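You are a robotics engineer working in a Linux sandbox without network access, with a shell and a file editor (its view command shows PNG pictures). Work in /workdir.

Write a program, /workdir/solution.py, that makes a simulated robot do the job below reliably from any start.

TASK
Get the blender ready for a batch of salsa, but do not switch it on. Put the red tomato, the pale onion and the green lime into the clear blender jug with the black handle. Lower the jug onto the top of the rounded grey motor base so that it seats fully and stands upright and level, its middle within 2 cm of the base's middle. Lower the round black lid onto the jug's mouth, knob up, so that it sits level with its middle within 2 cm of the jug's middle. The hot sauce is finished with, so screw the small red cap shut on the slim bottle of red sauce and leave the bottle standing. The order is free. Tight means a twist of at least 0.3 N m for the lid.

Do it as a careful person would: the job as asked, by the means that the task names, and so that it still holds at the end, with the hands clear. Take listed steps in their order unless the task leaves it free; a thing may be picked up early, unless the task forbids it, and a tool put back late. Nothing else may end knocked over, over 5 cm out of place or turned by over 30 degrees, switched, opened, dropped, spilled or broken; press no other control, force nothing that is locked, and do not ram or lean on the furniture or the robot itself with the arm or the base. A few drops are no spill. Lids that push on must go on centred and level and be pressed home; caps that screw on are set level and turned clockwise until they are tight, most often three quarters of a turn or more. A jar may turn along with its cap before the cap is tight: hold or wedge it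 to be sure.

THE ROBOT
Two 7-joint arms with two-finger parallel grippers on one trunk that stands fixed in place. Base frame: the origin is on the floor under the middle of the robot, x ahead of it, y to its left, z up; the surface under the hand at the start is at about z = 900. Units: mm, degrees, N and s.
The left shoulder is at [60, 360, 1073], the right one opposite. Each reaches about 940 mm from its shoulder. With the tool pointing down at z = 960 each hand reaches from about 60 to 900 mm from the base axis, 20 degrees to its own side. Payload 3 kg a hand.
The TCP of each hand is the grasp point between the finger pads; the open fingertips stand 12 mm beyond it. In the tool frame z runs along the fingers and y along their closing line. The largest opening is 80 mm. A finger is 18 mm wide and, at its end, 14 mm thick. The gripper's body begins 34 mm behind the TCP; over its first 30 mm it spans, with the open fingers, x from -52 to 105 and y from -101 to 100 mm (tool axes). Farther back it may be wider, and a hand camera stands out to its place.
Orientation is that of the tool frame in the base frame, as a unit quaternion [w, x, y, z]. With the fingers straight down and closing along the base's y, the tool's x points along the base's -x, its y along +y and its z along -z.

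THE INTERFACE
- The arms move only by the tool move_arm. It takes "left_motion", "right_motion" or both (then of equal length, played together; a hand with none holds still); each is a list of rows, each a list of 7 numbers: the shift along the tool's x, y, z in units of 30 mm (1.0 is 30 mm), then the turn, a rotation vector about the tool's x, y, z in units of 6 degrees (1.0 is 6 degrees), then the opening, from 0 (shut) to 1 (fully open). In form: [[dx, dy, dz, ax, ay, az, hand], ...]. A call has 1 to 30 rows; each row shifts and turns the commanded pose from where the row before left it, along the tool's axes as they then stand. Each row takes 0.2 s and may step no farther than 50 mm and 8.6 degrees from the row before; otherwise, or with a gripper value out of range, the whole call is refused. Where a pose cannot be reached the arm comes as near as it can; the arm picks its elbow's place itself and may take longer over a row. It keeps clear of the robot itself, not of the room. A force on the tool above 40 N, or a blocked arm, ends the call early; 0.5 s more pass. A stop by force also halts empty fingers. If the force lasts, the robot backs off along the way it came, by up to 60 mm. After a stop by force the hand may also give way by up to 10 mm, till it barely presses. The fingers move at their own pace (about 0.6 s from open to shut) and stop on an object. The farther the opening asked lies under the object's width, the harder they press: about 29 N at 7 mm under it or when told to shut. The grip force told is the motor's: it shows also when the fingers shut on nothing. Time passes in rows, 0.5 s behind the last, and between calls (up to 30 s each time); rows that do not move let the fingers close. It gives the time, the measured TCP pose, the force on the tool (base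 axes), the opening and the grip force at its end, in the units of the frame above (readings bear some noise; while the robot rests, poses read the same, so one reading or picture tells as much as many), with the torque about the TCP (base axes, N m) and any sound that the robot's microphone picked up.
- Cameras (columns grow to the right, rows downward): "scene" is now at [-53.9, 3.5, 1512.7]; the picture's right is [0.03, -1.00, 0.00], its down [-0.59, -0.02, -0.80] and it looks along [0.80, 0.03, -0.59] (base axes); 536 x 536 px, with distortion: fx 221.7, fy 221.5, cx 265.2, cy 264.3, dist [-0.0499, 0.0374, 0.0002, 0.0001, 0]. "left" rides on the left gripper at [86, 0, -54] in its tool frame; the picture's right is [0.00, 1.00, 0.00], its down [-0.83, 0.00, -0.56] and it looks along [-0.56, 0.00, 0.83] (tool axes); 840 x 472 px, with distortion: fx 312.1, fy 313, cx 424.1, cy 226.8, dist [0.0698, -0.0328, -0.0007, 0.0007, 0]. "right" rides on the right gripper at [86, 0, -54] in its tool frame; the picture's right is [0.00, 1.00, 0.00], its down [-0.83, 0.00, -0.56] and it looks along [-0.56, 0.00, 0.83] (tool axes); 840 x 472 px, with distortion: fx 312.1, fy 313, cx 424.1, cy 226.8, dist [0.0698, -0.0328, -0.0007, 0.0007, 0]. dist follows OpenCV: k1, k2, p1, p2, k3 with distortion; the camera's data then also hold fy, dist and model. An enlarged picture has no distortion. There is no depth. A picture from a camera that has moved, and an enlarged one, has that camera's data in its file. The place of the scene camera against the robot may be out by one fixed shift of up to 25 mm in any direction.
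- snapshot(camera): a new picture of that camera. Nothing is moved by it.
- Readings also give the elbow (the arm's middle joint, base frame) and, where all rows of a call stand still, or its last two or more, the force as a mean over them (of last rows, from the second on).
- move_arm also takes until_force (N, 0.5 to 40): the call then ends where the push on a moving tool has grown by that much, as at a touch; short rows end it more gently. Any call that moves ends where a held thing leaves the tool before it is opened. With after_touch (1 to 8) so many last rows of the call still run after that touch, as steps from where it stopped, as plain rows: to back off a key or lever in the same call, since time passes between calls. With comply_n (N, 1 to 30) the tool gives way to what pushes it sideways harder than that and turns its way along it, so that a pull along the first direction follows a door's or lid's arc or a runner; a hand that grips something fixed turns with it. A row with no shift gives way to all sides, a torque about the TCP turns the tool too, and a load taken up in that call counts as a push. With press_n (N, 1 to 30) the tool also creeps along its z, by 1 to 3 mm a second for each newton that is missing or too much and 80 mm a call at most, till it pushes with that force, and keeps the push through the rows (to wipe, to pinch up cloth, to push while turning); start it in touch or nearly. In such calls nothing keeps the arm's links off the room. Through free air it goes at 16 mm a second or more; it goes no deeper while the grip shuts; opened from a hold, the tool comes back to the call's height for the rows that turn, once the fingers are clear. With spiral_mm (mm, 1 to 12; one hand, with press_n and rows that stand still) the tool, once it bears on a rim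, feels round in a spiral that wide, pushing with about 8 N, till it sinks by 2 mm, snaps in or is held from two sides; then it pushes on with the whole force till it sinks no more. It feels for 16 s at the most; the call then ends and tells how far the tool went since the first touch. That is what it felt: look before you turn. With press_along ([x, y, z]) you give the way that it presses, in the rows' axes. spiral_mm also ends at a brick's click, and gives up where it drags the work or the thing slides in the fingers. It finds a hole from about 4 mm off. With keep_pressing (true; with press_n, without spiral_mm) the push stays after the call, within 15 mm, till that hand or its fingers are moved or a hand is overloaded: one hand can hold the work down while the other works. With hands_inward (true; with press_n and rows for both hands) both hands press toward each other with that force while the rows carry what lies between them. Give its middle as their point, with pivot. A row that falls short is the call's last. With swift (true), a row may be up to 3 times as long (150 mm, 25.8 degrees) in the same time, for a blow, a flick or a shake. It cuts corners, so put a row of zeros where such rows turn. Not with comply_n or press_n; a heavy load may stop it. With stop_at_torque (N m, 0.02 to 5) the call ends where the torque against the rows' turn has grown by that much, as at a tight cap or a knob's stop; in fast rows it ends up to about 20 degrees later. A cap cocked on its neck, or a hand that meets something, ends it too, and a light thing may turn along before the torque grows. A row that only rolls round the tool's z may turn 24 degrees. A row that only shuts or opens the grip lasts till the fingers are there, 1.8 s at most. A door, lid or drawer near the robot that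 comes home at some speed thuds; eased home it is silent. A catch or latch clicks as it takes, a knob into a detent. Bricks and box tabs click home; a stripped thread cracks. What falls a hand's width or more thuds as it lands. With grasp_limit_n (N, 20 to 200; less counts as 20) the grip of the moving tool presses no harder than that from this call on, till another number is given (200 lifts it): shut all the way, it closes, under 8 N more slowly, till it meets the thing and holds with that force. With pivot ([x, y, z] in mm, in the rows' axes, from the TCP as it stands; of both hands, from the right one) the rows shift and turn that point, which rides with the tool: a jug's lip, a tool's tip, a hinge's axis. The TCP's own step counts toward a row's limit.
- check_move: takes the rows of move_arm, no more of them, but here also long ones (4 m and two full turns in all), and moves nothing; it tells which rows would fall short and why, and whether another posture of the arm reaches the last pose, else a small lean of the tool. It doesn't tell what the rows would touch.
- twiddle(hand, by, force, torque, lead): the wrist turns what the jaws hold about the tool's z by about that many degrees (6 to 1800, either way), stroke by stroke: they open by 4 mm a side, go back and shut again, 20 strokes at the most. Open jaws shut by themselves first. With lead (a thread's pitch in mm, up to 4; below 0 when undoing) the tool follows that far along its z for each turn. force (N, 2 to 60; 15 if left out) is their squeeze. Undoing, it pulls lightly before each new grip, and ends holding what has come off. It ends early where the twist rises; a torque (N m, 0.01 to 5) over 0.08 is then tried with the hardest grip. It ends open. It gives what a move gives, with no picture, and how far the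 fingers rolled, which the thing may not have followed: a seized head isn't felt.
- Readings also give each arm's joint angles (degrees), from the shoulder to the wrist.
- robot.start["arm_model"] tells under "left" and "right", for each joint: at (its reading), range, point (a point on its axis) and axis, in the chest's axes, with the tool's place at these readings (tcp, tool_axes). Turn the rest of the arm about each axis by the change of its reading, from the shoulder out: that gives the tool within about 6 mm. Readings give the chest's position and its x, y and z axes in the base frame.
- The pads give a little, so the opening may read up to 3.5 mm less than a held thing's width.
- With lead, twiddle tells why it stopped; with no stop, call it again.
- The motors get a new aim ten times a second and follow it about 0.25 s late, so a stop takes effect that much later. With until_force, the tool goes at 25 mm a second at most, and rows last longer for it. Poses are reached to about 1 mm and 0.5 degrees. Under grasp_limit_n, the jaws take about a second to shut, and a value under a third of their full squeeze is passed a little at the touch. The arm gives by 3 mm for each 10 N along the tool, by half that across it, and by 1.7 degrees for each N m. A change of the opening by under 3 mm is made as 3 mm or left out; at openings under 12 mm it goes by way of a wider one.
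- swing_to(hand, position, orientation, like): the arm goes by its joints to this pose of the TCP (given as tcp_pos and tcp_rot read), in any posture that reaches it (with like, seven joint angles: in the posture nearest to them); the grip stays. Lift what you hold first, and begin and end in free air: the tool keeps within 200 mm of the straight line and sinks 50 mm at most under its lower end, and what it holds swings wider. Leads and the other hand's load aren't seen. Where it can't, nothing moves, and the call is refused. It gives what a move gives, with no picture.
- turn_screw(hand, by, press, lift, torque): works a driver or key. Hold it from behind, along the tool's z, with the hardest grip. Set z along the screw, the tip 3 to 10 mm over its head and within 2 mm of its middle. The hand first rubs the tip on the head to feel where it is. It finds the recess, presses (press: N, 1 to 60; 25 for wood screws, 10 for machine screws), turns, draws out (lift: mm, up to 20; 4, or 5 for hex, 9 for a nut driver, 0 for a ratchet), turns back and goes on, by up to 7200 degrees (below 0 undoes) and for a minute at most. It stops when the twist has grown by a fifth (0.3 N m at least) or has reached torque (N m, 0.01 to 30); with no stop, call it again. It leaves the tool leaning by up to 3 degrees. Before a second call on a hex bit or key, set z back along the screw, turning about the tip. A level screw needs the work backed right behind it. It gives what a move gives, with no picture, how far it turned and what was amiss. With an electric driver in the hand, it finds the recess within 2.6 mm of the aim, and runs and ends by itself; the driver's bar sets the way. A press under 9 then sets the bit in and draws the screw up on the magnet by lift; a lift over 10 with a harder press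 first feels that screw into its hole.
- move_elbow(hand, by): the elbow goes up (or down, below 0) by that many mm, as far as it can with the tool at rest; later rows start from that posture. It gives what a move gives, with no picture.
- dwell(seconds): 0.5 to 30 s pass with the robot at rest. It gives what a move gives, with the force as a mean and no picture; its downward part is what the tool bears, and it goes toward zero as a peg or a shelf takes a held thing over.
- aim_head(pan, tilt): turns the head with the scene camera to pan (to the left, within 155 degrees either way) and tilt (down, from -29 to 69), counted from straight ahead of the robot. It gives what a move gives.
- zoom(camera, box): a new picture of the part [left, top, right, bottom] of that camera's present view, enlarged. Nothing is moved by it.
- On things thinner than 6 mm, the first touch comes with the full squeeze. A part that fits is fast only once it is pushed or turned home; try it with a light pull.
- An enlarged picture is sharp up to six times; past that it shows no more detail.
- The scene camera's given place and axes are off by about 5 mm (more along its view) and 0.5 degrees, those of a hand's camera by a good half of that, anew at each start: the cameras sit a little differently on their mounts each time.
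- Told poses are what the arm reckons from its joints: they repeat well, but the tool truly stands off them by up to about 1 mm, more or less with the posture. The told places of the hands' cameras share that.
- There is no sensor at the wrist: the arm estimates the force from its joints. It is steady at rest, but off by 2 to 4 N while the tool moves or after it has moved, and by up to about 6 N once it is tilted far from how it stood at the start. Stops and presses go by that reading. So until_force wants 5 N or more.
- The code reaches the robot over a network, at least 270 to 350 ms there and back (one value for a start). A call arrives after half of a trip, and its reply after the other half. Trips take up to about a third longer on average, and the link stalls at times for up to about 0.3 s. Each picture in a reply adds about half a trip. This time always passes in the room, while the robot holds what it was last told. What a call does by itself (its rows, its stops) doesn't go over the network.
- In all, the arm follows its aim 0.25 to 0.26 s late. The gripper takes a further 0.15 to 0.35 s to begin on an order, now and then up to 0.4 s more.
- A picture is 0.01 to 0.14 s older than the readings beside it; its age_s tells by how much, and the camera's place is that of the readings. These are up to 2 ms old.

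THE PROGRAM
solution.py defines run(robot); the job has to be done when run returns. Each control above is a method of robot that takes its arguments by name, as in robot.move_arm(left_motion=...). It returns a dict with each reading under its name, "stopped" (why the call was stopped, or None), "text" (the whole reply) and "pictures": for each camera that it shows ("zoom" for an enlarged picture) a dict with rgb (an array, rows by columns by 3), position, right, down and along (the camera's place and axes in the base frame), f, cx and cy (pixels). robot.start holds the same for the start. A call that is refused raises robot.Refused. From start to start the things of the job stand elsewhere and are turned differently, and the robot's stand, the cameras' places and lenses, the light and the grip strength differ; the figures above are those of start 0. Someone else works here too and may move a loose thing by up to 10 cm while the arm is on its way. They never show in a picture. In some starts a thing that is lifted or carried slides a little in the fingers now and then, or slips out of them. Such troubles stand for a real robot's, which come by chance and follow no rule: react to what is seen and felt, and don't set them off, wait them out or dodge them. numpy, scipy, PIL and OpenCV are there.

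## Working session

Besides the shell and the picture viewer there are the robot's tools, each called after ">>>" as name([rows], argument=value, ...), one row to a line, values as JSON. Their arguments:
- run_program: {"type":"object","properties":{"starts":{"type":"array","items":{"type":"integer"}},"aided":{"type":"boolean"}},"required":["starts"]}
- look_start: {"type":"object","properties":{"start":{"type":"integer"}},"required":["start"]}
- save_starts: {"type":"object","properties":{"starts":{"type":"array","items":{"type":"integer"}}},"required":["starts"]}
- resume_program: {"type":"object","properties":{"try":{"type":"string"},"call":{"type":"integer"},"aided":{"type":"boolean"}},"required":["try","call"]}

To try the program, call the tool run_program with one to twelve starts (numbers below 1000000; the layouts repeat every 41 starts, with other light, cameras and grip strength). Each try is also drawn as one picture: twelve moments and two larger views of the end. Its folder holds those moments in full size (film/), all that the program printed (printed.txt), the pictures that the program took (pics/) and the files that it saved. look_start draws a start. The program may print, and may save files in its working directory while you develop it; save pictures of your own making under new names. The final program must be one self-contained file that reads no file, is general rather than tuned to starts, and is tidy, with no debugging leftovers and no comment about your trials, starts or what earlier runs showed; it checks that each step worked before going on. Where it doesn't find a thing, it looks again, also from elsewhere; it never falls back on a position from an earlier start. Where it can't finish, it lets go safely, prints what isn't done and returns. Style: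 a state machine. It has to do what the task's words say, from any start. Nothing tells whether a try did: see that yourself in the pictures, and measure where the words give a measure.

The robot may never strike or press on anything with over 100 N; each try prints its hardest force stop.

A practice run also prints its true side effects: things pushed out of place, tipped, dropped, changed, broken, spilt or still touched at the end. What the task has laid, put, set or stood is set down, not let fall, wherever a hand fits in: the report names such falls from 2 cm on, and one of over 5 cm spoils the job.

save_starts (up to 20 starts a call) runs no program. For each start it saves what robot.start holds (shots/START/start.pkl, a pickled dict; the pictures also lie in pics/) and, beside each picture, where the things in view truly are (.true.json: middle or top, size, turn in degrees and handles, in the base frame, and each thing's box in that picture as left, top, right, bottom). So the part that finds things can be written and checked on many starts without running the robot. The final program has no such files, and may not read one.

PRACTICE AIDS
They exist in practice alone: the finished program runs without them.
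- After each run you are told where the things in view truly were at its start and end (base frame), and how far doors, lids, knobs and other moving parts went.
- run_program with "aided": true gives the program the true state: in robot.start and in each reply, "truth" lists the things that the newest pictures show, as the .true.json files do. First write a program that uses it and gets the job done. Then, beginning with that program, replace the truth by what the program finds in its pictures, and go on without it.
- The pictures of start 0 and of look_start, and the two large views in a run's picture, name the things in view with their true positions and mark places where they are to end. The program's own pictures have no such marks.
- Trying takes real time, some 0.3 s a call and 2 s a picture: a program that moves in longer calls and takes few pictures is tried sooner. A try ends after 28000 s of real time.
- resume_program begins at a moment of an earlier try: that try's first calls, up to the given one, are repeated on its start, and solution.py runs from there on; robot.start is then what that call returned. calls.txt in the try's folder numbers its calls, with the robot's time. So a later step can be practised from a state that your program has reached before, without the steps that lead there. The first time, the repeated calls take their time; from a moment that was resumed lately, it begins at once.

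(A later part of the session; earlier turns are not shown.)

>>> run_program(starts=[24,0,4,7,15,30], aided=true)

```text
start 24: the program ran to its end; ended at 33 s after 23 calls; force stops 0; side effects: none; picture: runs/009_start24/film.png
truly, at the start (base frame, mm): tomato middle [325.0, -25.0, 925.0], turned 106.0 degrees; blender jug middle [724.0, 269.0, 1003.0], turned -90.0 degrees; onion middle [340.0, 180.0, 939.0], turned -90.0 degrees; lime middle [309.0, -122.0, 923.0], turned -134.0 degrees; blender middle [540.0, 72.0, 975.0], turned -77.0 degrees; blender lid middle [505.0, 268.0, 919.0], turned -177.0 degrees; hot sauce bottle middle [402.0, -126.0, 991.0], turned 53.0 degrees; blender drive middle [540.0, 72.0, 1046.0], turned to -0.0 degrees (shut 0.0, open 180.0); blender speed dial middle [450.0, 51.0, 985.0], turned to 0.0 degrees (shut 0.0, open 120.0); microwave time dial middle [333.0, 512.0, 1057.0], turned to 0.0 degrees (shut 0.0, open 330.0); lid middle [600.0, -100.0, 909.0], turned -90.0 degrees
truly, at the end (base frame, mm): tomato middle [325.0, -25.0, 925.0], turned 106.0 degrees; blender jug middle [724.0, 270.0, 1003.0], turned -90.0 degrees; onion middle [340.0, 180.0, 939.0], turned -90.0 degrees; lime middle [309.0, -122.0, 923.0], turned -134.0 degrees; blender middle [540.0, 72.0, 975.0], turned -77.0 degrees; blender lid middle [505.0, 268.0, 919.0], turned -177.0 degrees; hot sauce bottle middle [402.0, -126.0, 991.0], turned 53.0 degrees; blender drive middle [540.0, 72.0, 1046.0], turned to -0.0 degrees (shut 0.0, open 180.0); microwave plug middle [949.0, 400.0, 1080.0], turned -90.0 degrees; microwave cord middle [868.0, 456.0, 932.0]; blender speed dial middle [450.0, 51.0, 985.0], turned to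 0.0 degrees (shut 0.0, open 120.0); blender cord middle [826.0, 36.0, 927.0]; microwave time dial middle [333.0, 512.0, 1057.0], turned to 0.0 degrees (shut 0.0, open 330.0); microwave start button middle [342.0, 490.0, 949.0], slid to -0.0 (shut 0.0, open 2.0); microwave stop button middle [342.0, 534.0, 949.0], slid to -0.0 (shut 0.0, open 2.0); blender plug middle [949.0, -20.0, 1080.0], turned -90.0 degrees
truly, parts that move: blender drive turns from 0 (shut) to 180 (open) degrees: -0 at the start, -0 to -0 on the way, -0 at the end; blender speed dial turns from 0 (shut) to 120 (open) degrees: 0 at the start, 0 to 0 on the way, 0 at the end; microwave time dial turns from 0 (shut) to 330 (open) degrees: 0 at the start, 0 to 0 on the way, 0 at the end; microwave start button slides from 0 (shut) to 2 (open) mm: -0 at the start, -0 to -0 on the way, -0 at the end; microwave stop button slides from 0 (shut) to 2 (open) mm: -0 at the start, -0 to -0 on the way, -0 at the end
.1 -0.2] F [0.0, -0.2, -9.1] T [0.24, 0.34, 0.08] op 2.9 gf 37.3 q [-9.5, 7.9, 16.8, 101.6, -2.4, 70.9, 97.7] stop None []
dwell left t 17.2 tgt None at [657.4, 293.7, 1119.3] dR [ 0.1  0.1 -0.2] F [-0.2, -0.2, -9.0] T [0.24, 0.32, 0.07] op 2.9 gf 37.1 q [-9.5, 7.9, 16.8, 101.7, -2.4, 70.9, 97.7] stop None []
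   truth blender jug [[718.0, 269.0, 1040.0], -90.0, 3, [933.0, 1146.0]]
go left t 19.6 tgt [ 647.  294. 1200.] at [647.3, 293.5, 1199.7] dR [-0.2  0.2 -0.1] F [0.3, 0.4, -9.2] T [0.23, 0.48, 0.13] op 2.9 gf 36.8 q [-9.4, 2.7, 16.4, 97.3, -1.0, 76.3, 97.0] stop None []
   truth blender jug [[713.0, 269.0, 1124.0], -90.0, 0, [1021.0, 1228.0]]
go left t 21.4 tgt [ 647.  244. 1200.] at [646.7, 243.6, 1199.7] dR [ 0.1  0.  -0.1] F [0.0, 0.6, -8.7] T [0.15, 0.5, 0.16] op 2.9 gf 37.2 q [-6.4, 4.1, 18.6, 95.6, -2.3, 76.6, 102.5] stop None []
   truth blender jug [[713.0, 219.0, 1124.0], -90.0, 1, [1021.0, 1228.0]]
go left t 23.2 tgt [ 647.  294. 1200.] at [647.4, 293.6, 1199.9] dR [ 0.1  0.  -0.1] F [-0.5, -1.1, -8.6] T [0.29, 0.25, 0.13] op 2.9 gf 36.9 q [-9.0, 2.6, 16.0, 97.3, -1.3, 76.2, 97.2] stop None []
dwell left t 25.0 tgt None at [647.3, 293.5, 1199.2] dR [ 0.1  0.  -0.1] F [-0.8, -1.0, -8.7] T [0.23, 0.2, 0.12] op 2.9 gf 36.8 q [-9.0, 2.6, 16.0, 97.4, -1.3, 76.1, 97.2] stop None []
   truth blender jug [[713.0, 269.0, 1124.0], -90.0, 1, [1020.0, 1227.0]]
go left t 27.7 tgt [ 657.  294. 1100.] at [656.9, 293.1, 1100.4] dR [ 0.1  0.  -0.1] F [-0.3, 0.3, -8.0] T [0.17, 0.4, -0.04] op 2.9 gf 36.4 q [-8.4, 5.9, 15.5, 107.9, -2.4, 62.4, 97.9] stop None []
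   truth blender jug [[723.0, 269.0, 1024.0], -90.0, 0, [921.0, 1128.0]]
go left t 30.5 tgt [ 657.  294. 1070.] at [657.4, 293.7, 1078.3] dR [0. 0. 0.] F [0.1, 0.5, -6.3] T [0.03, 0.5, 0.28] op 2.9 gf 36.8 q [-8.2, 6.9, 15.3, 110.0, -2.8, 59.4, 98.2] stop stopped in row 6 (left hand): the force on the tool changed by as much as was asked; the commanded pose now lies on the row's line, as far along as the tool got ["stopped in row 6 (left hand): the force on the tool changed by as much as was asked; the commanded pose now lies on the row's line, as far along as the tool got"]
   truth blender jug [[724.0, 269.0, 1003.0], -90.0, 1, [899.0, 1107.0]]
grip left t 32.7 tgt None at [657.5, 293.6, 1078.5] dR [-0.  -0.2 -0. ] F [-0.8, 0.3, -0.8] T [-0.11, -0.09, 0.26] op 39.8 gf 0.1 q [-8.2, 6.9, 15.3, 109.9, -2.8, 59.4, 98.2] stop None []
   truth blender jug [[724.0, 270.0, 1003.0], -90.0, 0, [900.0, 1105.0]]

start 0: the program ran to its end; ended at 31 s after 23 calls; force stops 0; side effects: none; picture: runs/009_start0/film.png
truly, at the start (base frame, mm): tomato middle [522.0, -209.0, 925.0], turned 128.0 degrees; blender jug middle [663.0, 152.0, 1003.0], turned -90.0 degrees; onion middle [499.0, 9.0, 939.0], turned -109.0 degrees; lime middle [491.0, -109.0, 923.0], turned -28.0 degrees; blender middle [706.0, -102.0, 975.0], turned -101.0 degrees; blender lid middle [495.0, 204.0, 919.0], turned 97.0 degrees; hot sauce bottle middle [815.0, -246.0, 991.0], turned 56.0 degrees; microwave time dial middle [483.0, 362.0, 1057.0], turned to 0.0 degrees (shut 0.0, open 330.0)
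truly, at the end (base frame, mm): tomato middle [522.0, -209.0, 925.0], turned 128.0 degrees; blender jug middle [663.0, 153.0, 1003.0], turned -90.0 degrees; onion middle [499.0, 9.0, 939.0], turned -109.0 degrees; lime middle [491.0, -109.0, 923.0], turned -28.0 degrees; blender middle [706.0, -102.0, 975.0], turned -101.0 degrees; blender lid middle [495.0, 204.0, 919.0], turned 97.0 degrees; hot sauce bottle middle [815.0, -246.0, 991.0], turned 56.0 degrees; microwave time dial middle [483.0, 362.0, 1057.0], turned to 0.0 degrees (shut 0.0, open 330.0); microwave start button middle [492.0, 340.0, 949.0], slid to -0.0 (shut 0.0, open 2.0); microwave stop button middle [492.0, 384.0, 949.0], slid to -0.0 (shut 0.0, open 2.0); blender speed dial middle [615.0, -85.0, 985.0], turned to 0.0 degrees (shut 0.0, open 120.0); blender drive middle [706.0, -102.0, 1046.0], turned to -0.0 degrees (shut 0.0, open 180.0); microwave door middle [508.0, 606.0, 1051.0], turned to 0.0 degrees (shut 0.0, open 100.0); microwave turntable middle [688.0, 598.0, 948.0], turned to 0.0 degrees (shut 0.0, open 90.0)
truly, parts that move: microwave time dial turns from 0 (shut) to 330 (open) degrees: 0 at the start, 0 to 0 on the way, 0 at the end; microwave start button slides from 0 (shut) to 2 (open) mm: -0 at the start, -0 to -0 on the way, -0 at the end; microwave stop button slides from 0 (shut) to 2 (open) mm: -0 at the start, -0 to -0 on the way, -0 at the end; blender speed dial turns from 0 (shut) to 120 (open) degrees: 0 at the start, 0 to 0 on the way, 0 at the end; blender drive turns from 0 (shut) to 180 (open) degrees: -0 at the start, -0 to -0 on the way, -0 at the end; microwave door turns from 0 (shut) to 100 (open) degrees: 0 at the start, 0 to 0 on the way, 0 at the end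; microwave turntable turns from 0 (shut) to 90 (open) degrees: 0 at the start, 0 to 0 on the way, 0 at the end
7, 0.4, -6.9] T [-0.1, 0.58, -0.29] op 3.0 gf 28.7 q [7.9, 1.2, 11.0, 109.8, -0.1, 68.8, 108.8] stop None []
dwell left t 15.2 tgt None at [595.8, 177.1, 1119.9] dR [-0.2 -0.1 -0.2] F [0.7, 0.5, -6.9] T [-0.08, 0.57, -0.31] op 3.0 gf 29.0 q [7.9, 1.2, 11.0, 109.8, -0.1, 68.8, 108.8] stop None []
   truth blender jug [[656.0, 152.0, 1041.0], -90.0, 3, [934.0, 1147.0]]
go left t 17.5 tgt [ 586.  177. 1200.] at [585.4, 177.1, 1200.1] dR [-0.1 -0.1 -0.1] F [-2.2, -0.7, -8.1] T [0.24, 0.43, -0.19] op 3.0 gf 28.7 q [8.1, -3.9, 11.1, 105.0, -0.5, 74.9, 109.2] stop None []
   truth blender jug [[651.0, 153.0, 1124.0], -90.0, 0, [1021.0, 1228.0]]
go left t 19.2 tgt [ 586.  127. 1200.] at [585.8, 127.9, 1199.9] dR [-0.1 -0.1 -0.2] F [-2.6, 0.0, -5.4] T [0.11, 0.08, -0.31] op 3.0 gf 29.0 q [10.5, -0.4, 13.9, 100.8, -1.6, 75.7, 114.5] stop None []
   truth blender jug [[651.0, 103.0, 1124.0], -90.0, 0, [1021.0, 1228.0]]
go left t 20.9 tgt [ 586.  177. 1200.] at [585.7, 177.1, 1199.8] dR [-0.1 -0.1 -0.1] F [-0.5, -1.8, -6.4] T [0.24, 0.45, -0.25] op 3.0 gf 28.8 q [8.0, -3.8, 11.1, 104.9, -0.5, 74.9, 109.2] stop None []
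dwell left t 22.7 tgt None at [585.8, 177.0, 1199.6] dR [-0.1 -0.1 -0.1] F [-0.3, -1.7, -6.4] T [0.24, 0.5, -0.24] op 3.0 gf 28.6 q [8.0, -3.8, 11.2, 104.8, -0.5, 74.9, 109.2] stop None []
   truth blender jug [[651.0, 153.0, 1124.0], -90.0, 0, [1021.0, 1227.0]]
go left t 25.4 tgt [ 596.  177. 1100.] at [596.0, 176.8, 1100.0] dR [-0.2 -0.2 -0.1] F [-1.1, -0.9, -6.9] T [0.14, 0.36, -0.15] op 3.0 gf 29.0 q [8.0, -0.2, 11.2, 115.4, -1.4, 60.8, 109.7] stop None []
   truth blender jug [[661.0, 152.0, 1024.0], -90.0, 0, [920.0, 1127.0]]
go left t 28.1 tgt [ 596.  177. 1070.] at [596.3, 177.3, 1077.9] dR [0. 0. 0.] F [-1.0, -0.4, -2.8] T [-0.05, 0.42, 0.0] op 3.0 gf 29.2 q [8.0, 0.8, 11.2, 117.5, -1.6, 57.7, 109.9] stop stopped in row 6 (left hand): the force on the tool changed by as much as was asked; the commanded pose now lies on the row's line, as far along as the tool got ["stopped in row 6 (left hand): the force on the tool changed by as much as was asked; the commanded pose now lies on the row's line, as far along as the tool got"]
   truth blender jug [[662.0, 153.0, 1003.0], -90.0, 0, [899.0, 1106.0]]
grip left t 30.6 tgt None at [596.3, 177.2, 1078.0] dR [0. 0. 0.] F [-0.9, -0.8, 2.1] T [0.04, 0.0, -0.15] op 40.0 gf 0.2 q [8.0, 0.8, 11.2, 117.5, -1.7, 57.7, 109.9] stop None []
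   truth blender jug [[663.0, 153.0, 1003.0], -90.0, 0, [900.0, 1105.0]]

start 4: the program ran to its end; ended at 32 s after 23 calls; force stops 0; side effects: none; picture: runs/009_start4/film.png
truly, at the start (base frame, mm): tomato middle [544.0, -231.0, 925.0], turned -29.0 degrees; blender jug middle [633.0, 187.0, 1003.0], turned -90.0 degrees; onion middle [444.0, 58.0, 939.0], turned 157.0 degrees; lime middle [469.0, -58.0, 923.0], turned -149.0 degrees; blender middle [726.0, -57.0, 975.0], turned -82.0 degrees; blender lid middle [454.0, 204.0, 919.0], turned 176.0 degrees; hot sauce bottle middle [565.0, -119.0, 991.0], turned -120.0 degrees; microwave time dial middle [433.0, 362.0, 1057.0], turned to 0.0 degrees (shut 0.0, open 330.0); microwave start button middle [442.0, 340.0, 949.0], slid to -0.0 (shut 0.0, open 2.0); microwave stop button middle [442.0, 384.0, 949.0], slid to -0.0 (shut 0.0, open 2.0); blender speed dial middle [634.0, -69.0, 985.0], turned to 0.0 degrees (shut 0.0, open 120.0); blender drive middle [726.0, -57.0, 1046.0], turned to -0.0 degrees (shut 0.0, open 180.0)
truly, at the end (base frame, mm): tomato middle [544.0, -231.0, 925.0], turned -29.0 degrees; blender jug middle [632.0, 188.0, 1003.0], turned -90.0 degrees; onion middle [444.0, 58.0, 939.0], turned 157.0 degrees; lime middle [469.0, -58.0, 923.0], turned -149.0 degrees; blender middle [726.0, -57.0, 975.0], turned -82.0 degrees; blender lid middle [454.0, 204.0, 919.0], turned 176.0 degrees; hot sauce bottle middle [565.0, -119.0, 991.0], turned -120.0 degrees; microwave time dial middle [433.0, 362.0, 1057.0], turned to 0.0 degrees (shut 0.0, open 330.0); microwave start button middle [442.0, 340.0, 949.0], slid to -0.0 (shut 0.0, open 2.0); microwave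 stop button middle [442.0, 384.0, 949.0], slid to -0.0 (shut 0.0, open 2.0); blender speed dial middle [634.0, -69.0, 985.0], turned to 0.0 degrees (shut 0.0, open 120.0); blender drive middle [726.0, -57.0, 1046.0], turned to -0.0 degrees (shut 0.0, open 180.0); microwave door middle [458.0, 606.0, 1051.0], turned to 0.0 degrees (shut 0.0, open 100.0); microwave turntable middle [638.0, 598.0, 948.0], turned to 0.0 degrees (shut 0.0, open 90.0); microwave cord middle [968.0, 306.0, 932.0]
truly, parts that move: microwave time dial turns from 0 (shut) to 330 (open) degrees: 0 at the start, 0 to 0 on the way, 0 at the end; microwave start button slides from 0 (shut) to 2 (open) mm: -0 at the start, -0 to -0 on the way, -0 at the end; microwave stop button slides from 0 (shut) to 2 (open) mm: -0 at the start, -0 to -0 on the way, -0 at the end; blender speed dial turns from 0 (shut) to 120 (open) degrees: 0 at the start, 0 to 0 on the way, 0 at the end; blender drive turns from 0 (shut) to 180 (open) degrees: -0 at the start, -0 to -0 on the way, -0 at the end; microwave door turns from 0 (shut) to 100 (open) degrees: 0 at the start, 0 to 0 on the way, 0 at the end; microwave turntable turns from 0 (shut) to 90 (open) degrees: 0 at the start, 0 to 0 on the way, 0 at the end
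F [1.0, 0.7, -6.0] T [-0.04, 0.49, -0.03] op 2.9 gf 31.6 q [-4.9, -5.8, 20.5, 117.6, 2.0, 67.9, 104.7] stop None []
dwell left t 16.1 tgt None at [565.4, 211.9, 1119.6] dR [ 0.2  0.1 -0.2] F [1.0, 0.6, -5.8] T [-0.03, 0.49, -0.02] op 2.9 gf 32.1 q [-4.9, -5.8, 20.5, 117.6, 2.0, 68.0, 104.7] stop None []
   truth blender jug [[626.0, 188.0, 1040.0], -90.0, 4, [933.0, 1147.0]]
go left t 18.5 tgt [ 556.  212. 1200.] at [555.6, 211.8, 1199.5] dR [-0.1  0.2 -0.3] F [0.3, -0.9, -8.2] T [-0.03, 0.5, -0.03] op 2.9 gf 31.8 q [-4.7, -11.3, 19.8, 112.4, 2.9, 74.6, 103.9] stop None []
   truth blender jug [[621.0, 187.0, 1124.0], -90.0, 0, [1021.0, 1227.0]]
go left t 20.2 tgt [ 556.  162. 1200.] at [555.5, 162.0, 1199.4] dR [ 0.  -0.1 -0.2] F [0.1, 1.0, -5.3] T [-0.02, 0.55, 0.1] op 2.9 gf 31.6 q [-2.7, -8.4, 23.3, 109.3, 2.0, 74.7, 109.8] stop None []
   truth blender jug [[621.0, 138.0, 1124.0], -90.0, 0, [1021.0, 1227.0]]
go left t 22.1 tgt [ 556.  212. 1200.] at [555.1, 211.7, 1200.0] dR [ 0.  -0.1 -0.1] F [0.1, -0.2, -6.2] T [0.17, 0.43, 0.2] op 3.1 gf 32.4 q [-4.6, -11.5, 19.7, 112.6, 3.0, 74.3, 104.0] stop None []
dwell left t 23.9 tgt None at [555.3, 211.8, 1199.7] dR [ 0.  -0.1 -0.1] F [0.1, 0.2, -6.0] T [0.09, 0.44, 0.14] op 3.1 gf 31.9 q [-4.6, -11.4, 19.7, 112.6, 2.9, 74.3, 104.0] stop None []
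   truth blender jug [[621.0, 187.0, 1124.0], -90.0, 0, [1021.0, 1227.0]]
go left t 26.4 tgt [ 566.  212. 1100.] at [565.7, 212.0, 1099.7] dR [ 0.  -0.1 -0.1] F [1.8, -0.3, -4.9] T [0.08, 0.52, -0.01] op 3.1 gf 32.4 q [-4.4, -7.3, 20.4, 123.2, 1.7, 59.8, 104.9] stop None []
   truth blender jug [[631.0, 187.0, 1024.0], -90.0, 0, [921.0, 1127.0]]
go left t 29.2 tgt [ 566.  212. 1070.] at [565.4, 211.8, 1078.1] dR [0. 0. 0.] F [1.8, 0.3, -4.2] T [0.11, 0.68, 0.04] op 3.1 gf 32.6 q [-4.3, -6.2, 20.5, 125.3, 1.3, 56.7, 105.3] stop stopped in row 6 (left hand): the force on the tool changed by as much as was asked; the commanded pose now lies on the row's line, as far along as the tool got ["stopped in row 6 (left hand): the force on the tool changed by as much as was asked; the commanded pose now lies on the row's line, as far along as the tool got"]
   truth blender jug [[631.0, 187.0, 1003.0], -90.0, 0, [900.0, 1106.0]]
grip left t 31.4 tgt None at [565.9, 211.7, 1078.3] dR [0. 0. 0.] F [1.7, 0.0, 0.5] T [0.02, 0.14, -0.06] op 40.0 gf 0.0 q [-4.4, -6.1, 20.5, 125.1, 1.3, 56.7, 105.3] stop None []
   truth blender jug [[632.0, 188.0, 1003.0], -90.0, 0, [900.0, 1105.0]]

start 7: the program ran to its end; ended at 32 s after 23 calls; force stops 0; side effects: none; picture: runs/009_start7/film.png
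truly, at the start (base frame, mm): tomato middle [403.0, -207.0, 925.0], turned 93.0 degrees; blender jug middle [649.0, 238.0, 1003.0], turned -90.0 degrees; onion middle [466.0, 58.0, 939.0], turned 14.0 degrees; lime middle [479.0, -180.0, 923.0], turned -79.0 degrees; blender middle [644.0, -57.0, 975.0], turned 28.0 degrees; blender lid middle [457.0, 264.0, 919.0], turned 75.0 degrees; hot sauce bottle middle [807.0, -170.0, 991.0], turned -125.0 degrees; blender drive middle [644.0, -57.0, 1046.0], turned to 0.0 degrees (shut 0.0, open 180.0); microwave time dial middle [433.0, 412.0, 1057.0], turned to 0.0 degrees (shut 0.0, open 330.0); blender speed dial middle [688.0, -139.0, 985.0], turned to 0.0 degrees (shut 0.0, open 120.0)
truly, at the end (base frame, mm): tomato middle [403.0, -207.0, 925.0], turned 93.0 degrees; blender jug middle [650.0, 247.0, 1003.0], turned -89.0 degrees; onion middle [466.0, 58.0, 939.0], turned 14.0 degrees; lime middle [479.0, -180.0, 923.0], turned -79.0 degrees; blender middle [644.0, -57.0, 975.0], turned 28.0 degrees; blender lid middle [457.0, 264.0, 919.0], turned 75.0 degrees; hot sauce bottle middle [807.0, -170.0, 991.0], turned -125.0 degrees; microwave time dial middle [433.0, 412.0, 1057.0], turned to 0.0 degrees (shut 0.0, open 330.0); microwave start button middle [442.0, 390.0, 949.0], slid to -0.0 (shut 0.0, open 2.0); microwave stop button middle [442.0, 434.0, 949.0], slid to -0.0 (shut 0.0, open 2.0); blender drive middle [644.0, -57.0, 1046.0], turned to 0.0 degrees (shut 0.0, open 180.0); blender cord middle [828.0, -38.0, 966.0]; microwave door middle [458.0, 656.0, 1051.0], turned to 0.0 degrees (shut 0.0, open 100.0); microwave turntable middle [638.0, 648.0, 948.0], turned to 0.0 degrees (shut 0.0, open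 90.0); microwave cord middle [968.0, 356.0, 932.0]; blender speed dial middle [688.0, -139.0, 985.0], turned to 0.0 degrees (shut 0.0, open 120.0)
truly, parts that move: blender drive turns from 0 (shut) to 180 (open) degrees: 0 at the start, 0 to 0 on the way, 0 at the end; microwave time dial turns from 0 (shut) to 330 (open) degrees: 0 at the start, 0 to 0 on the way, 0 at the end; blender speed dial turns from 0 (shut) to 120 (open) degrees: 0 at the start, 0 to 0 on the way, 0 at the end; microwave start button slides from 0 (shut) to 2 (open) mm: -0 at the start, -0 to -0 on the way, -0 at the end; microwave stop button slides from 0 (shut) to 2 (open) mm: -0 at the start, -0 to -0 on the way, -0 at the end; microwave door turns from 0 (shut) to 100 (open) degrees: 0 at the start, 0 to 0 on the way, 0 at the end; microwave turntable turns from 0 (shut) to 90 (open) degrees: 0 at the start, 0 to 0 on the way, 0 at the end
 -0.2] F [-1.5, 0.6, -8.3] T [0.07, 0.23, 0.34] op 3.0 gf 43.3 q [-4.1, -4.8, 14.3, 116.5, 1.2, 68.4, 99.5] stop None []
dwell left t 16.0 tgt None at [581.7, 262.7, 1120.1] dR [ 0.1  0.2 -0.2] F [-1.6, 0.5, -8.3] T [0.08, 0.21, 0.34] op 3.0 gf 44.2 q [-4.1, -4.8, 14.3, 116.5, 1.2, 68.4, 99.5] stop None []
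   truth blender jug [[642.0, 241.0, 1023.0], -90.0, 5, [911.0, 1136.0]]
go left t 18.4 tgt [ 572.  263. 1200.] at [571.8, 263.9, 1200.4] dR [-0.1 -0.1  0.1] F [0.7, -0.1, -8.2] T [0.17, 0.74, -0.04] op 3.0 gf 44.0 q [-4.1, -10.5, 13.7, 111.9, 1.9, 74.2, 99.2] stop None []
   truth blender jug [[639.0, 241.0, 1108.0], -90.0, 3, [999.0, 1217.0]]
go left t 20.1 tgt [ 572.  213. 1200.] at [571.7, 214.0, 1199.8] dR [-0.1  0.   0.1] F [0.5, 0.1, -7.7] T [0.0, 0.49, 0.04] op 3.0 gf 43.9 q [-2.0, -8.4, 17.0, 109.7, 1.5, 74.5, 104.7] stop None []
   truth blender jug [[638.0, 192.0, 1108.0], -90.0, 3, [999.0, 1217.0]]
go left t 22.0 tgt [ 572.  263. 1200.] at [571.1, 263.6, 1200.1] dR [-0.  -0.1  0.1] F [-0.2, 0.5, -6.4] T [0.04, 0.49, 0.21] op 3.0 gf 43.9 q [-4.0, -10.5, 13.7, 112.0, 1.9, 74.3, 99.2] stop None []
dwell left t 23.9 tgt None at [571.3, 263.4, 1200.2] dR [-0.  -0.1  0.1] F [-0.3, 0.1, -6.4] T [0.12, 0.48, 0.28] op 3.0 gf 44.2 q [-4.0, -10.5, 13.7, 112.0, 1.9, 74.3, 99.2] stop None []
   truth blender jug [[638.0, 241.0, 1108.0], -90.0, 3, [999.0, 1217.0]]
go left t 26.4 tgt [ 582.  263. 1100.] at [581.4, 263.4, 1100.5] dR [-0.  -0.1  0.1] F [0.2, 0.7, -7.1] T [-0.1, 0.59, 0.19] op 3.0 gf 43.8 q [-3.9, -6.6, 14.2, 122.5, 1.1, 59.9, 99.8] stop None []
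   truth blender jug [[648.0, 241.0, 1008.0], -90.0, 3, [900.0, 1117.0]]
go left t 28.4 tgt [ 582.  263. 1070.] at [581.8, 263.6, 1095.1] dR [0. 0. 0.] F [-0.4, -0.5, -6.6] T [0.04, 0.6, 0.05] op 3.0 gf 44.5 q [-3.9, -6.4, 14.1, 123.2, 1.2, 58.8, 99.7] stop stopped in row 3 (left hand): the force on the tool changed by as much as was asked; the commanded pose now lies on the row's line, as far along as the tool got ["stopped in row 3 (left hand): the force on the tool changed by as much as was asked; the commanded pose now lies on the row's line, as far along as the tool got"]
   truth blender jug [[649.0, 241.0, 1004.0], -90.0, 3, [895.0, 1112.0]]
grip left t 30.9 tgt None at [582.2, 263.7, 1095.3] dR [0.3 0.3 0. ] F [-0.8, -1.1, -0.5] T [0.12, 0.15, 0.14] op 40.0 gf 0.0 q [-3.9, -6.1, 14.2, 122.7, 0.7, 59.3, 100.0] stop None []
   truth blender jug [[650.0, 247.0, 1003.0], -89.0, 0, [900.0, 1105.0]]

start 15: the program ran to its end; ended at 31 s after 23 calls; force stops 0; side effects: none; picture: runs/009_start15/film.png
truly, at the start (base frame, mm): tomato middle [397.0, -219.0, 925.0], turned -73.0 degrees; blender jug middle [658.0, 138.0, 1003.0], turned -90.0 degrees; onion middle [458.0, -38.0, 939.0], turned -5.0 degrees; lime middle [485.0, -164.0, 923.0], turned -94.0 degrees; blender middle [701.0, -106.0, 975.0], turned 29.0 degrees; blender lid middle [468.0, 111.0, 919.0], turned -6.0 degrees; hot sauce bottle middle [547.0, -291.0, 991.0], turned 11.0 degrees; microwave time dial middle [433.0, 312.0, 1057.0], turned to 0.0 degrees (shut 0.0, open 330.0); microwave start button middle [442.0, 290.0, 949.0], slid to -0.0 (shut 0.0, open 2.0); microwave stop button middle [442.0, 334.0, 949.0], slid to -0.0 (shut 0.0, open 2.0)
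truly, at the end (base frame, mm): tomato middle [397.0, -219.0, 925.0], turned -73.0 degrees; blender jug middle [657.0, 138.0, 1003.0], turned -90.0 degrees; onion middle [458.0, -38.0, 939.0], turned -5.0 degrees; lime middle [485.0, -164.0, 923.0], turned -94.0 degrees; blender middle [701.0, -106.0, 975.0], turned 29.0 degrees; blender lid middle [468.0, 111.0, 919.0], turned -6.0 degrees; hot sauce bottle middle [547.0, -291.0, 991.0], turned 11.0 degrees; microwave time dial middle [433.0, 312.0, 1057.0], turned to 0.0 degrees (shut 0.0, open 330.0); microwave start button middle [442.0, 290.0, 949.0], slid to -0.0 (shut 0.0, open 2.0); microwave stop button middle [442.0, 334.0, 949.0], slid to -0.0 (shut 0.0, open 2.0); blender drive middle [701.0, -106.0, 1046.0], turned to -0.0 degrees (shut 0.0, open 180.0); blender speed dial middle [746.0, -187.0, 985.0], turned to 0.0 degrees (shut 0.0, open 120.0); blender cord middle [863.0, -109.0, 951.0]; microwave turntable middle [638.0, 548.0, 948.0], turned to 0.0 degrees (shut 0.0, open 90.0); microwave cord middle [968.0, 256.0, 932.0]; microwave door middle [458.0, 556.0, 1051.0], turned to 0.0 degrees (shut 0.0, open 100.0)
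truly, parts that move: microwave time dial turns from 0 (shut) to 330 (open) degrees: 0 at the start, 0 to 0 on the way, 0 at the end; microwave start button slides from 0 (shut) to 2 (open) mm: -0 at the start, -0 to -0 on the way, -0 at the end; microwave stop button slides from 0 (shut) to 2 (open) mm: -0 at the start, -0 to -0 on the way, -0 at the end; blender drive turns from 0 (shut) to 180 (open) degrees: -0 at the start, -0 to -0 on the way, -0 at the end; microwave door turns from 0 (shut) to 100 (open) degrees: 0 at the start, 0 to 0 on the way, 0 at the end; blender speed dial turns from 0 (shut) to 120 (open) degrees: 0 at the start, 0 to 0 on the way, 0 at the end; microwave turntable turns from 0 (shut) to 90 (open) degrees: 0 at the start, 0 to 0 on the way, 0 at the end
F [-0.2, -1.1, -8.2] T [0.18, 0.31, -0.14] op 2.9 gf 31.8 q [2.9, 1.5, 17.7, 109.3, -0.5, 69.5, 110.5] stop None []
dwell left t 15.0 tgt None at [590.2, 162.8, 1119.9] dR [ 0.2  0.3 -0.2] F [-0.1, -1.1, -8.2] T [0.18, 0.31, -0.14] op 2.9 gf 31.6 q [2.9, 1.5, 17.7, 109.3, -0.5, 69.5, 110.5] stop None []
   truth blender jug [[650.0, 138.0, 1039.0], -90.0, 4, [932.0, 1147.0]]
go left t 17.3 tgt [ 581.  163. 1200.] at [580.5, 162.7, 1200.1] dR [-0.  -0.1  0.2] F [1.4, -2.8, -5.9] T [0.43, 0.61, -0.04] op 2.9 gf 31.8 q [3.0, -3.8, 17.6, 104.6, -0.2, 75.3, 110.8] stop None []
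   truth blender jug [[646.0, 139.0, 1124.0], -90.0, 0, [1021.0, 1228.0]]
go left t 19.0 tgt [ 581.  113. 1200.] at [580.9, 112.9, 1200.1] dR [-0.1  0.  -0.2] F [0.9, -1.7, -7.9] T [0.27, 0.59, -0.01] op 2.9 gf 32.3 q [5.6, 0.1, 20.4, 100.3, -1.7, 76.0, 116.1] stop None []
   truth blender jug [[646.0, 88.0, 1124.0], -90.0, 0, [1021.0, 1228.0]]
go left t 20.8 tgt [ 581.  163. 1200.] at [580.3, 163.1, 1200.1] dR [-0.1  0.  -0.1] F [-1.0, -2.7, -7.5] T [0.36, 0.38, 0.1] op 3.1 gf 31.9 q [3.1, -3.9, 17.5, 104.7, -0.1, 75.1, 110.4] stop None []
dwell left t 22.6 tgt None at [580.4, 163.0, 1199.9] dR [-0.2  0.  -0.1] F [-1.0, -2.6, -7.5] T [0.35, 0.37, 0.09] op 3.1 gf 31.7 q [3.1, -3.8, 17.4, 104.7, -0.1, 75.1, 110.4] stop None []
   truth blender jug [[646.0, 138.0, 1124.0], -90.0, 0, [1021.0, 1227.0]]
go left t 25.1 tgt [ 591.  163. 1100.] at [590.4, 162.8, 1100.3] dR [-0.2  0.  -0.3] F [1.7, -1.3, -6.5] T [0.2, 0.66, 0.01] op 3.1 gf 32.1 q [3.3, -0.2, 17.5, 115.3, -1.4, 61.1, 111.2] stop None []
   truth blender jug [[656.0, 138.0, 1024.0], -90.0, 0, [921.0, 1128.0]]
go left t 27.8 tgt [ 591.  163. 1070.] at [590.9, 162.6, 1078.7] dR [0. 0. 0.] F [-0.5, -1.1, -5.0] T [0.2, 0.44, -0.02] op 2.9 gf 31.9 q [3.4, 0.9, 17.4, 117.3, -1.8, 58.1, 111.5] stop stopped in row 6 (left hand): the force on the tool changed by as much as was asked; the commanded pose now lies on the row's line, as far along as the tool got ["stopped in row 6 (left hand): the force on the tool changed by as much as was asked; the commanded pose now lies on the row's line, as far along as the tool got"]
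   truth blender jug [[657.0, 138.0, 1003.0], -90.0, 0, [899.0, 1106.0]]
grip left t 29.9 tgt None at [591.0, 162.6, 1078.9] dR [0. 0. 0.] F [-0.1, -1.1, 0.0] T [0.09, -0.01, 0.03] op 39.8 gf 0.0 q [3.4, 0.9, 17.4, 117.3, -1.8, 58.1, 111.5] stop None []
   truth blender jug [[657.0, 138.0, 1003.0], -90.0, 0, [900.0, 1105.0]]

start 30: the program ran to its end; ended at 31 s after 23 calls; force stops 0; side effects: none; picture: runs/009_start30/film.png
truly, at the start (base frame, mm): tomato middle [495.0, -180.0, 925.0], turned 76.0 degrees; blender jug middle [655.0, 200.0, 1003.0], turned -90.0 degrees; onion middle [459.0, 81.0, 939.0], turned -174.0 degrees; lime middle [402.0, -113.0, 923.0], turned -94.0 degrees; blender middle [704.0, -27.0, 975.0], turned -138.0 degrees; blender lid middle [460.0, 230.0, 919.0], turned -90.0 degrees; hot sauce bottle middle [772.0, -219.0, 991.0], turned 8.0 degrees; microwave time dial middle [433.0, 412.0, 1057.0], turned to 0.0 degrees (shut 0.0, open 330.0); blender drive middle [704.0, -27.0, 1046.0], turned to -0.0 degrees (shut 0.0, open 180.0)
truly, at the end (base frame, mm): tomato middle [495.0, -180.0, 925.0], turned 76.0 degrees; blender jug middle [706.0, 233.0, 1003.0], turned -89.0 degrees; onion middle [459.0, 81.0, 939.0], turned -174.0 degrees; lime middle [402.0, -113.0, 923.0], turned -94.0 degrees; blender middle [704.0, -27.0, 975.0], turned -138.0 degrees; blender lid middle [460.0, 230.0, 919.0], turned -90.0 degrees; hot sauce bottle middle [772.0, -219.0, 991.0], turned 8.0 degrees; blender speed dial middle [642.0, 42.0, 985.0], turned to 0.0 degrees (shut 0.0, open 120.0); microwave time dial middle [433.0, 412.0, 1057.0], turned to 0.0 degrees (shut 0.0, open 330.0); microwave start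 button middle [442.0, 390.0, 949.0], slid to -0.0 (shut 0.0, open 2.0); blender drive middle [704.0, -27.0, 1046.0], turned to -0.0 degrees (shut 0.0, open 180.0); microwave stop button middle [442.0, 434.0, 949.0], slid to -0.0 (shut 0.0, open 2.0); microwave cord middle [968.0, 356.0, 932.0]; microwave turntable middle [638.0, 648.0, 948.0], turned to 0.0 degrees (shut 0.0, open 90.0)
truly, parts that move: microwave time dial turns from 0 (shut) to 330 (open) degrees: 0 at the start, 0 to 0 on the way, 0 at the end; blender drive turns from 0 (shut) to 180 (open) degrees: -0 at the start, -0 to -0 on the way, -0 at the end; microwave start button slides from 0 (shut) to 2 (open) mm: -0 at the start, -0 to -0 on the way, -0 at the end; microwave stop button slides from 0 (shut) to 2 (open) mm: -0 at the start, -0 to -0 on the way, -0 at the end; blender speed dial turns from 0 (shut) to 120 (open) degrees: 0 at the start, 0 to 0 on the way, 0 at the end; microwave turntable turns from 0 (shut) to 90 (open) degrees: 0 at the start, 0 to 0 on the way, 0 at the end
25.2, 1100.3] dR [-0.2  0.   0. ] F [-0.3, 0.1, -1.4] T [-0.12, -0.27, -0.08] op 0.0 gf 34.6 q [-7.7, -1.8, 21.8, 116.1, 0.9, 65.6, 103.7] stop None []
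   truth blender jug [[706.0, 233.0, 1003.0], -89.0, 0, [900.0, 1105.0]]
go left t 13.9 tgt [ 588.  225. 1120.] at [588.1, 225.3, 1120.2] dR [-0.2  0.   0. ] F [-0.3, -0.4, -1.1] T [0.25, -0.28, -0.08] op 0.0 gf 35.1 q [-7.7, -2.5, 21.6, 114.0, 1.1, 68.3, 103.5] stop None []
dwell left t 15.7 tgt None at [588.1, 225.3, 1120.2] dR [-0.2  0.   0. ] F [-0.3, -0.5, -1.0] T [0.25, -0.29, -0.08] op 0.0 gf 34.4 q [-7.7, -2.5, 21.6, 113.9, 1.1, 68.4, 103.5] stop None []
   truth blender jug [[706.0, 233.0, 1003.0], -89.0, 0, [900.0, 1105.0]]
go left t 18.0 tgt [ 578.  225. 1200.] at [578.1, 224.8, 1200.6] dR [0.2 0.2 0. ] F [-0.5, 0.2, -0.9] T [0.04, -0.08, -0.09] op 0.0 gf 34.9 q [-7.5, -7.9, 21.0, 108.8, 1.8, 74.9, 103.1] stop None []
   truth blender jug [[706.0, 233.0, 1003.0], -89.0, 0, [900.0, 1105.0]]
go left t 19.8 tgt [ 578.  175. 1200.] at [577.9, 175.1, 1200.1] dR [0.2 0.2 0.1] F [-0.6, 0.8, 0.1] T [-0.16, -0.37, 0.07] op 0.0 gf 34.6 q [-5.1, -5.0, 24.2, 105.6, 0.5, 75.4, 109.0] stop None []
   truth blender jug [[706.0, 233.0, 1003.0], -89.0, 0, [900.0, 1105.0]]
go left t 21.5 tgt [ 578.  225. 1200.] at [578.5, 225.0, 1200.4] dR [-0.   0.1  0. ] F [-0.3, 0.4, -0.6] T [-0.02, -0.36, 0.01] op 0.0 gf 35.5 q [-7.2, -7.9, 20.7, 108.8, 1.9, 74.8, 102.9] stop None []
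dwell left t 23.3 tgt None at [578.4, 225.0, 1200.4] dR [0.2 0.1 0. ] F [-0.5, 0.5, -0.5] T [-0.02, -0.41, 0.02] op 0.0 gf 34.5 q [-7.2, -7.9, 20.7, 108.8, 1.9, 74.8, 102.9] stop None []
   truth blender jug [[706.0, 233.0, 1003.0], -89.0, 0, [900.0, 1105.0]]
go left t 25.8 tgt [ 588.  225. 1100.] at [587.5, 224.5, 1100.6] dR [ 0.2  0.1 -0.1] F [-1.1, -0.7, 0.4] T [0.08, -0.42, 0.07] op 0.0 gf 34.6 q [-6.8, -4.1, 21.1, 119.5, 0.5, 60.5, 104.0] stop None []
   truth blender jug [[706.0, 233.0, 1003.0], -89.0, 0, [900.0, 1105.0]]
go left t 28.4 tgt [ 588.  225. 1070.] at [588.1, 224.7, 1070.3] dR [0.2 0.1 0. ] F [-0.2, -0.4, 1.0] T [0.1, -0.25, 0.1] op 0.0 gf 34.8 q [-6.7, -2.4, 21.1, 122.3, -0.2, 56.2, 104.5] stop None []
   truth blender jug [[706.0, 233.0, 1003.0], -89.0, 0, [900.0, 1105.0]]
grip left t 30.5 tgt None at [588.0, 224.7, 1070.4] dR [0.2 0.1 0. ] F [-0.2, -0.3, 0.9] T [0.09, -0.26, 0.09] op 40.0 gf 0.1 q [-6.7, -2.4, 21.1, 122.3, -0.2, 56.2, 104.5] stop None []
   truth blender jug [[706.0, 233.0, 1003.0], -89.0, 0, [900.0, 1105.0]]
```

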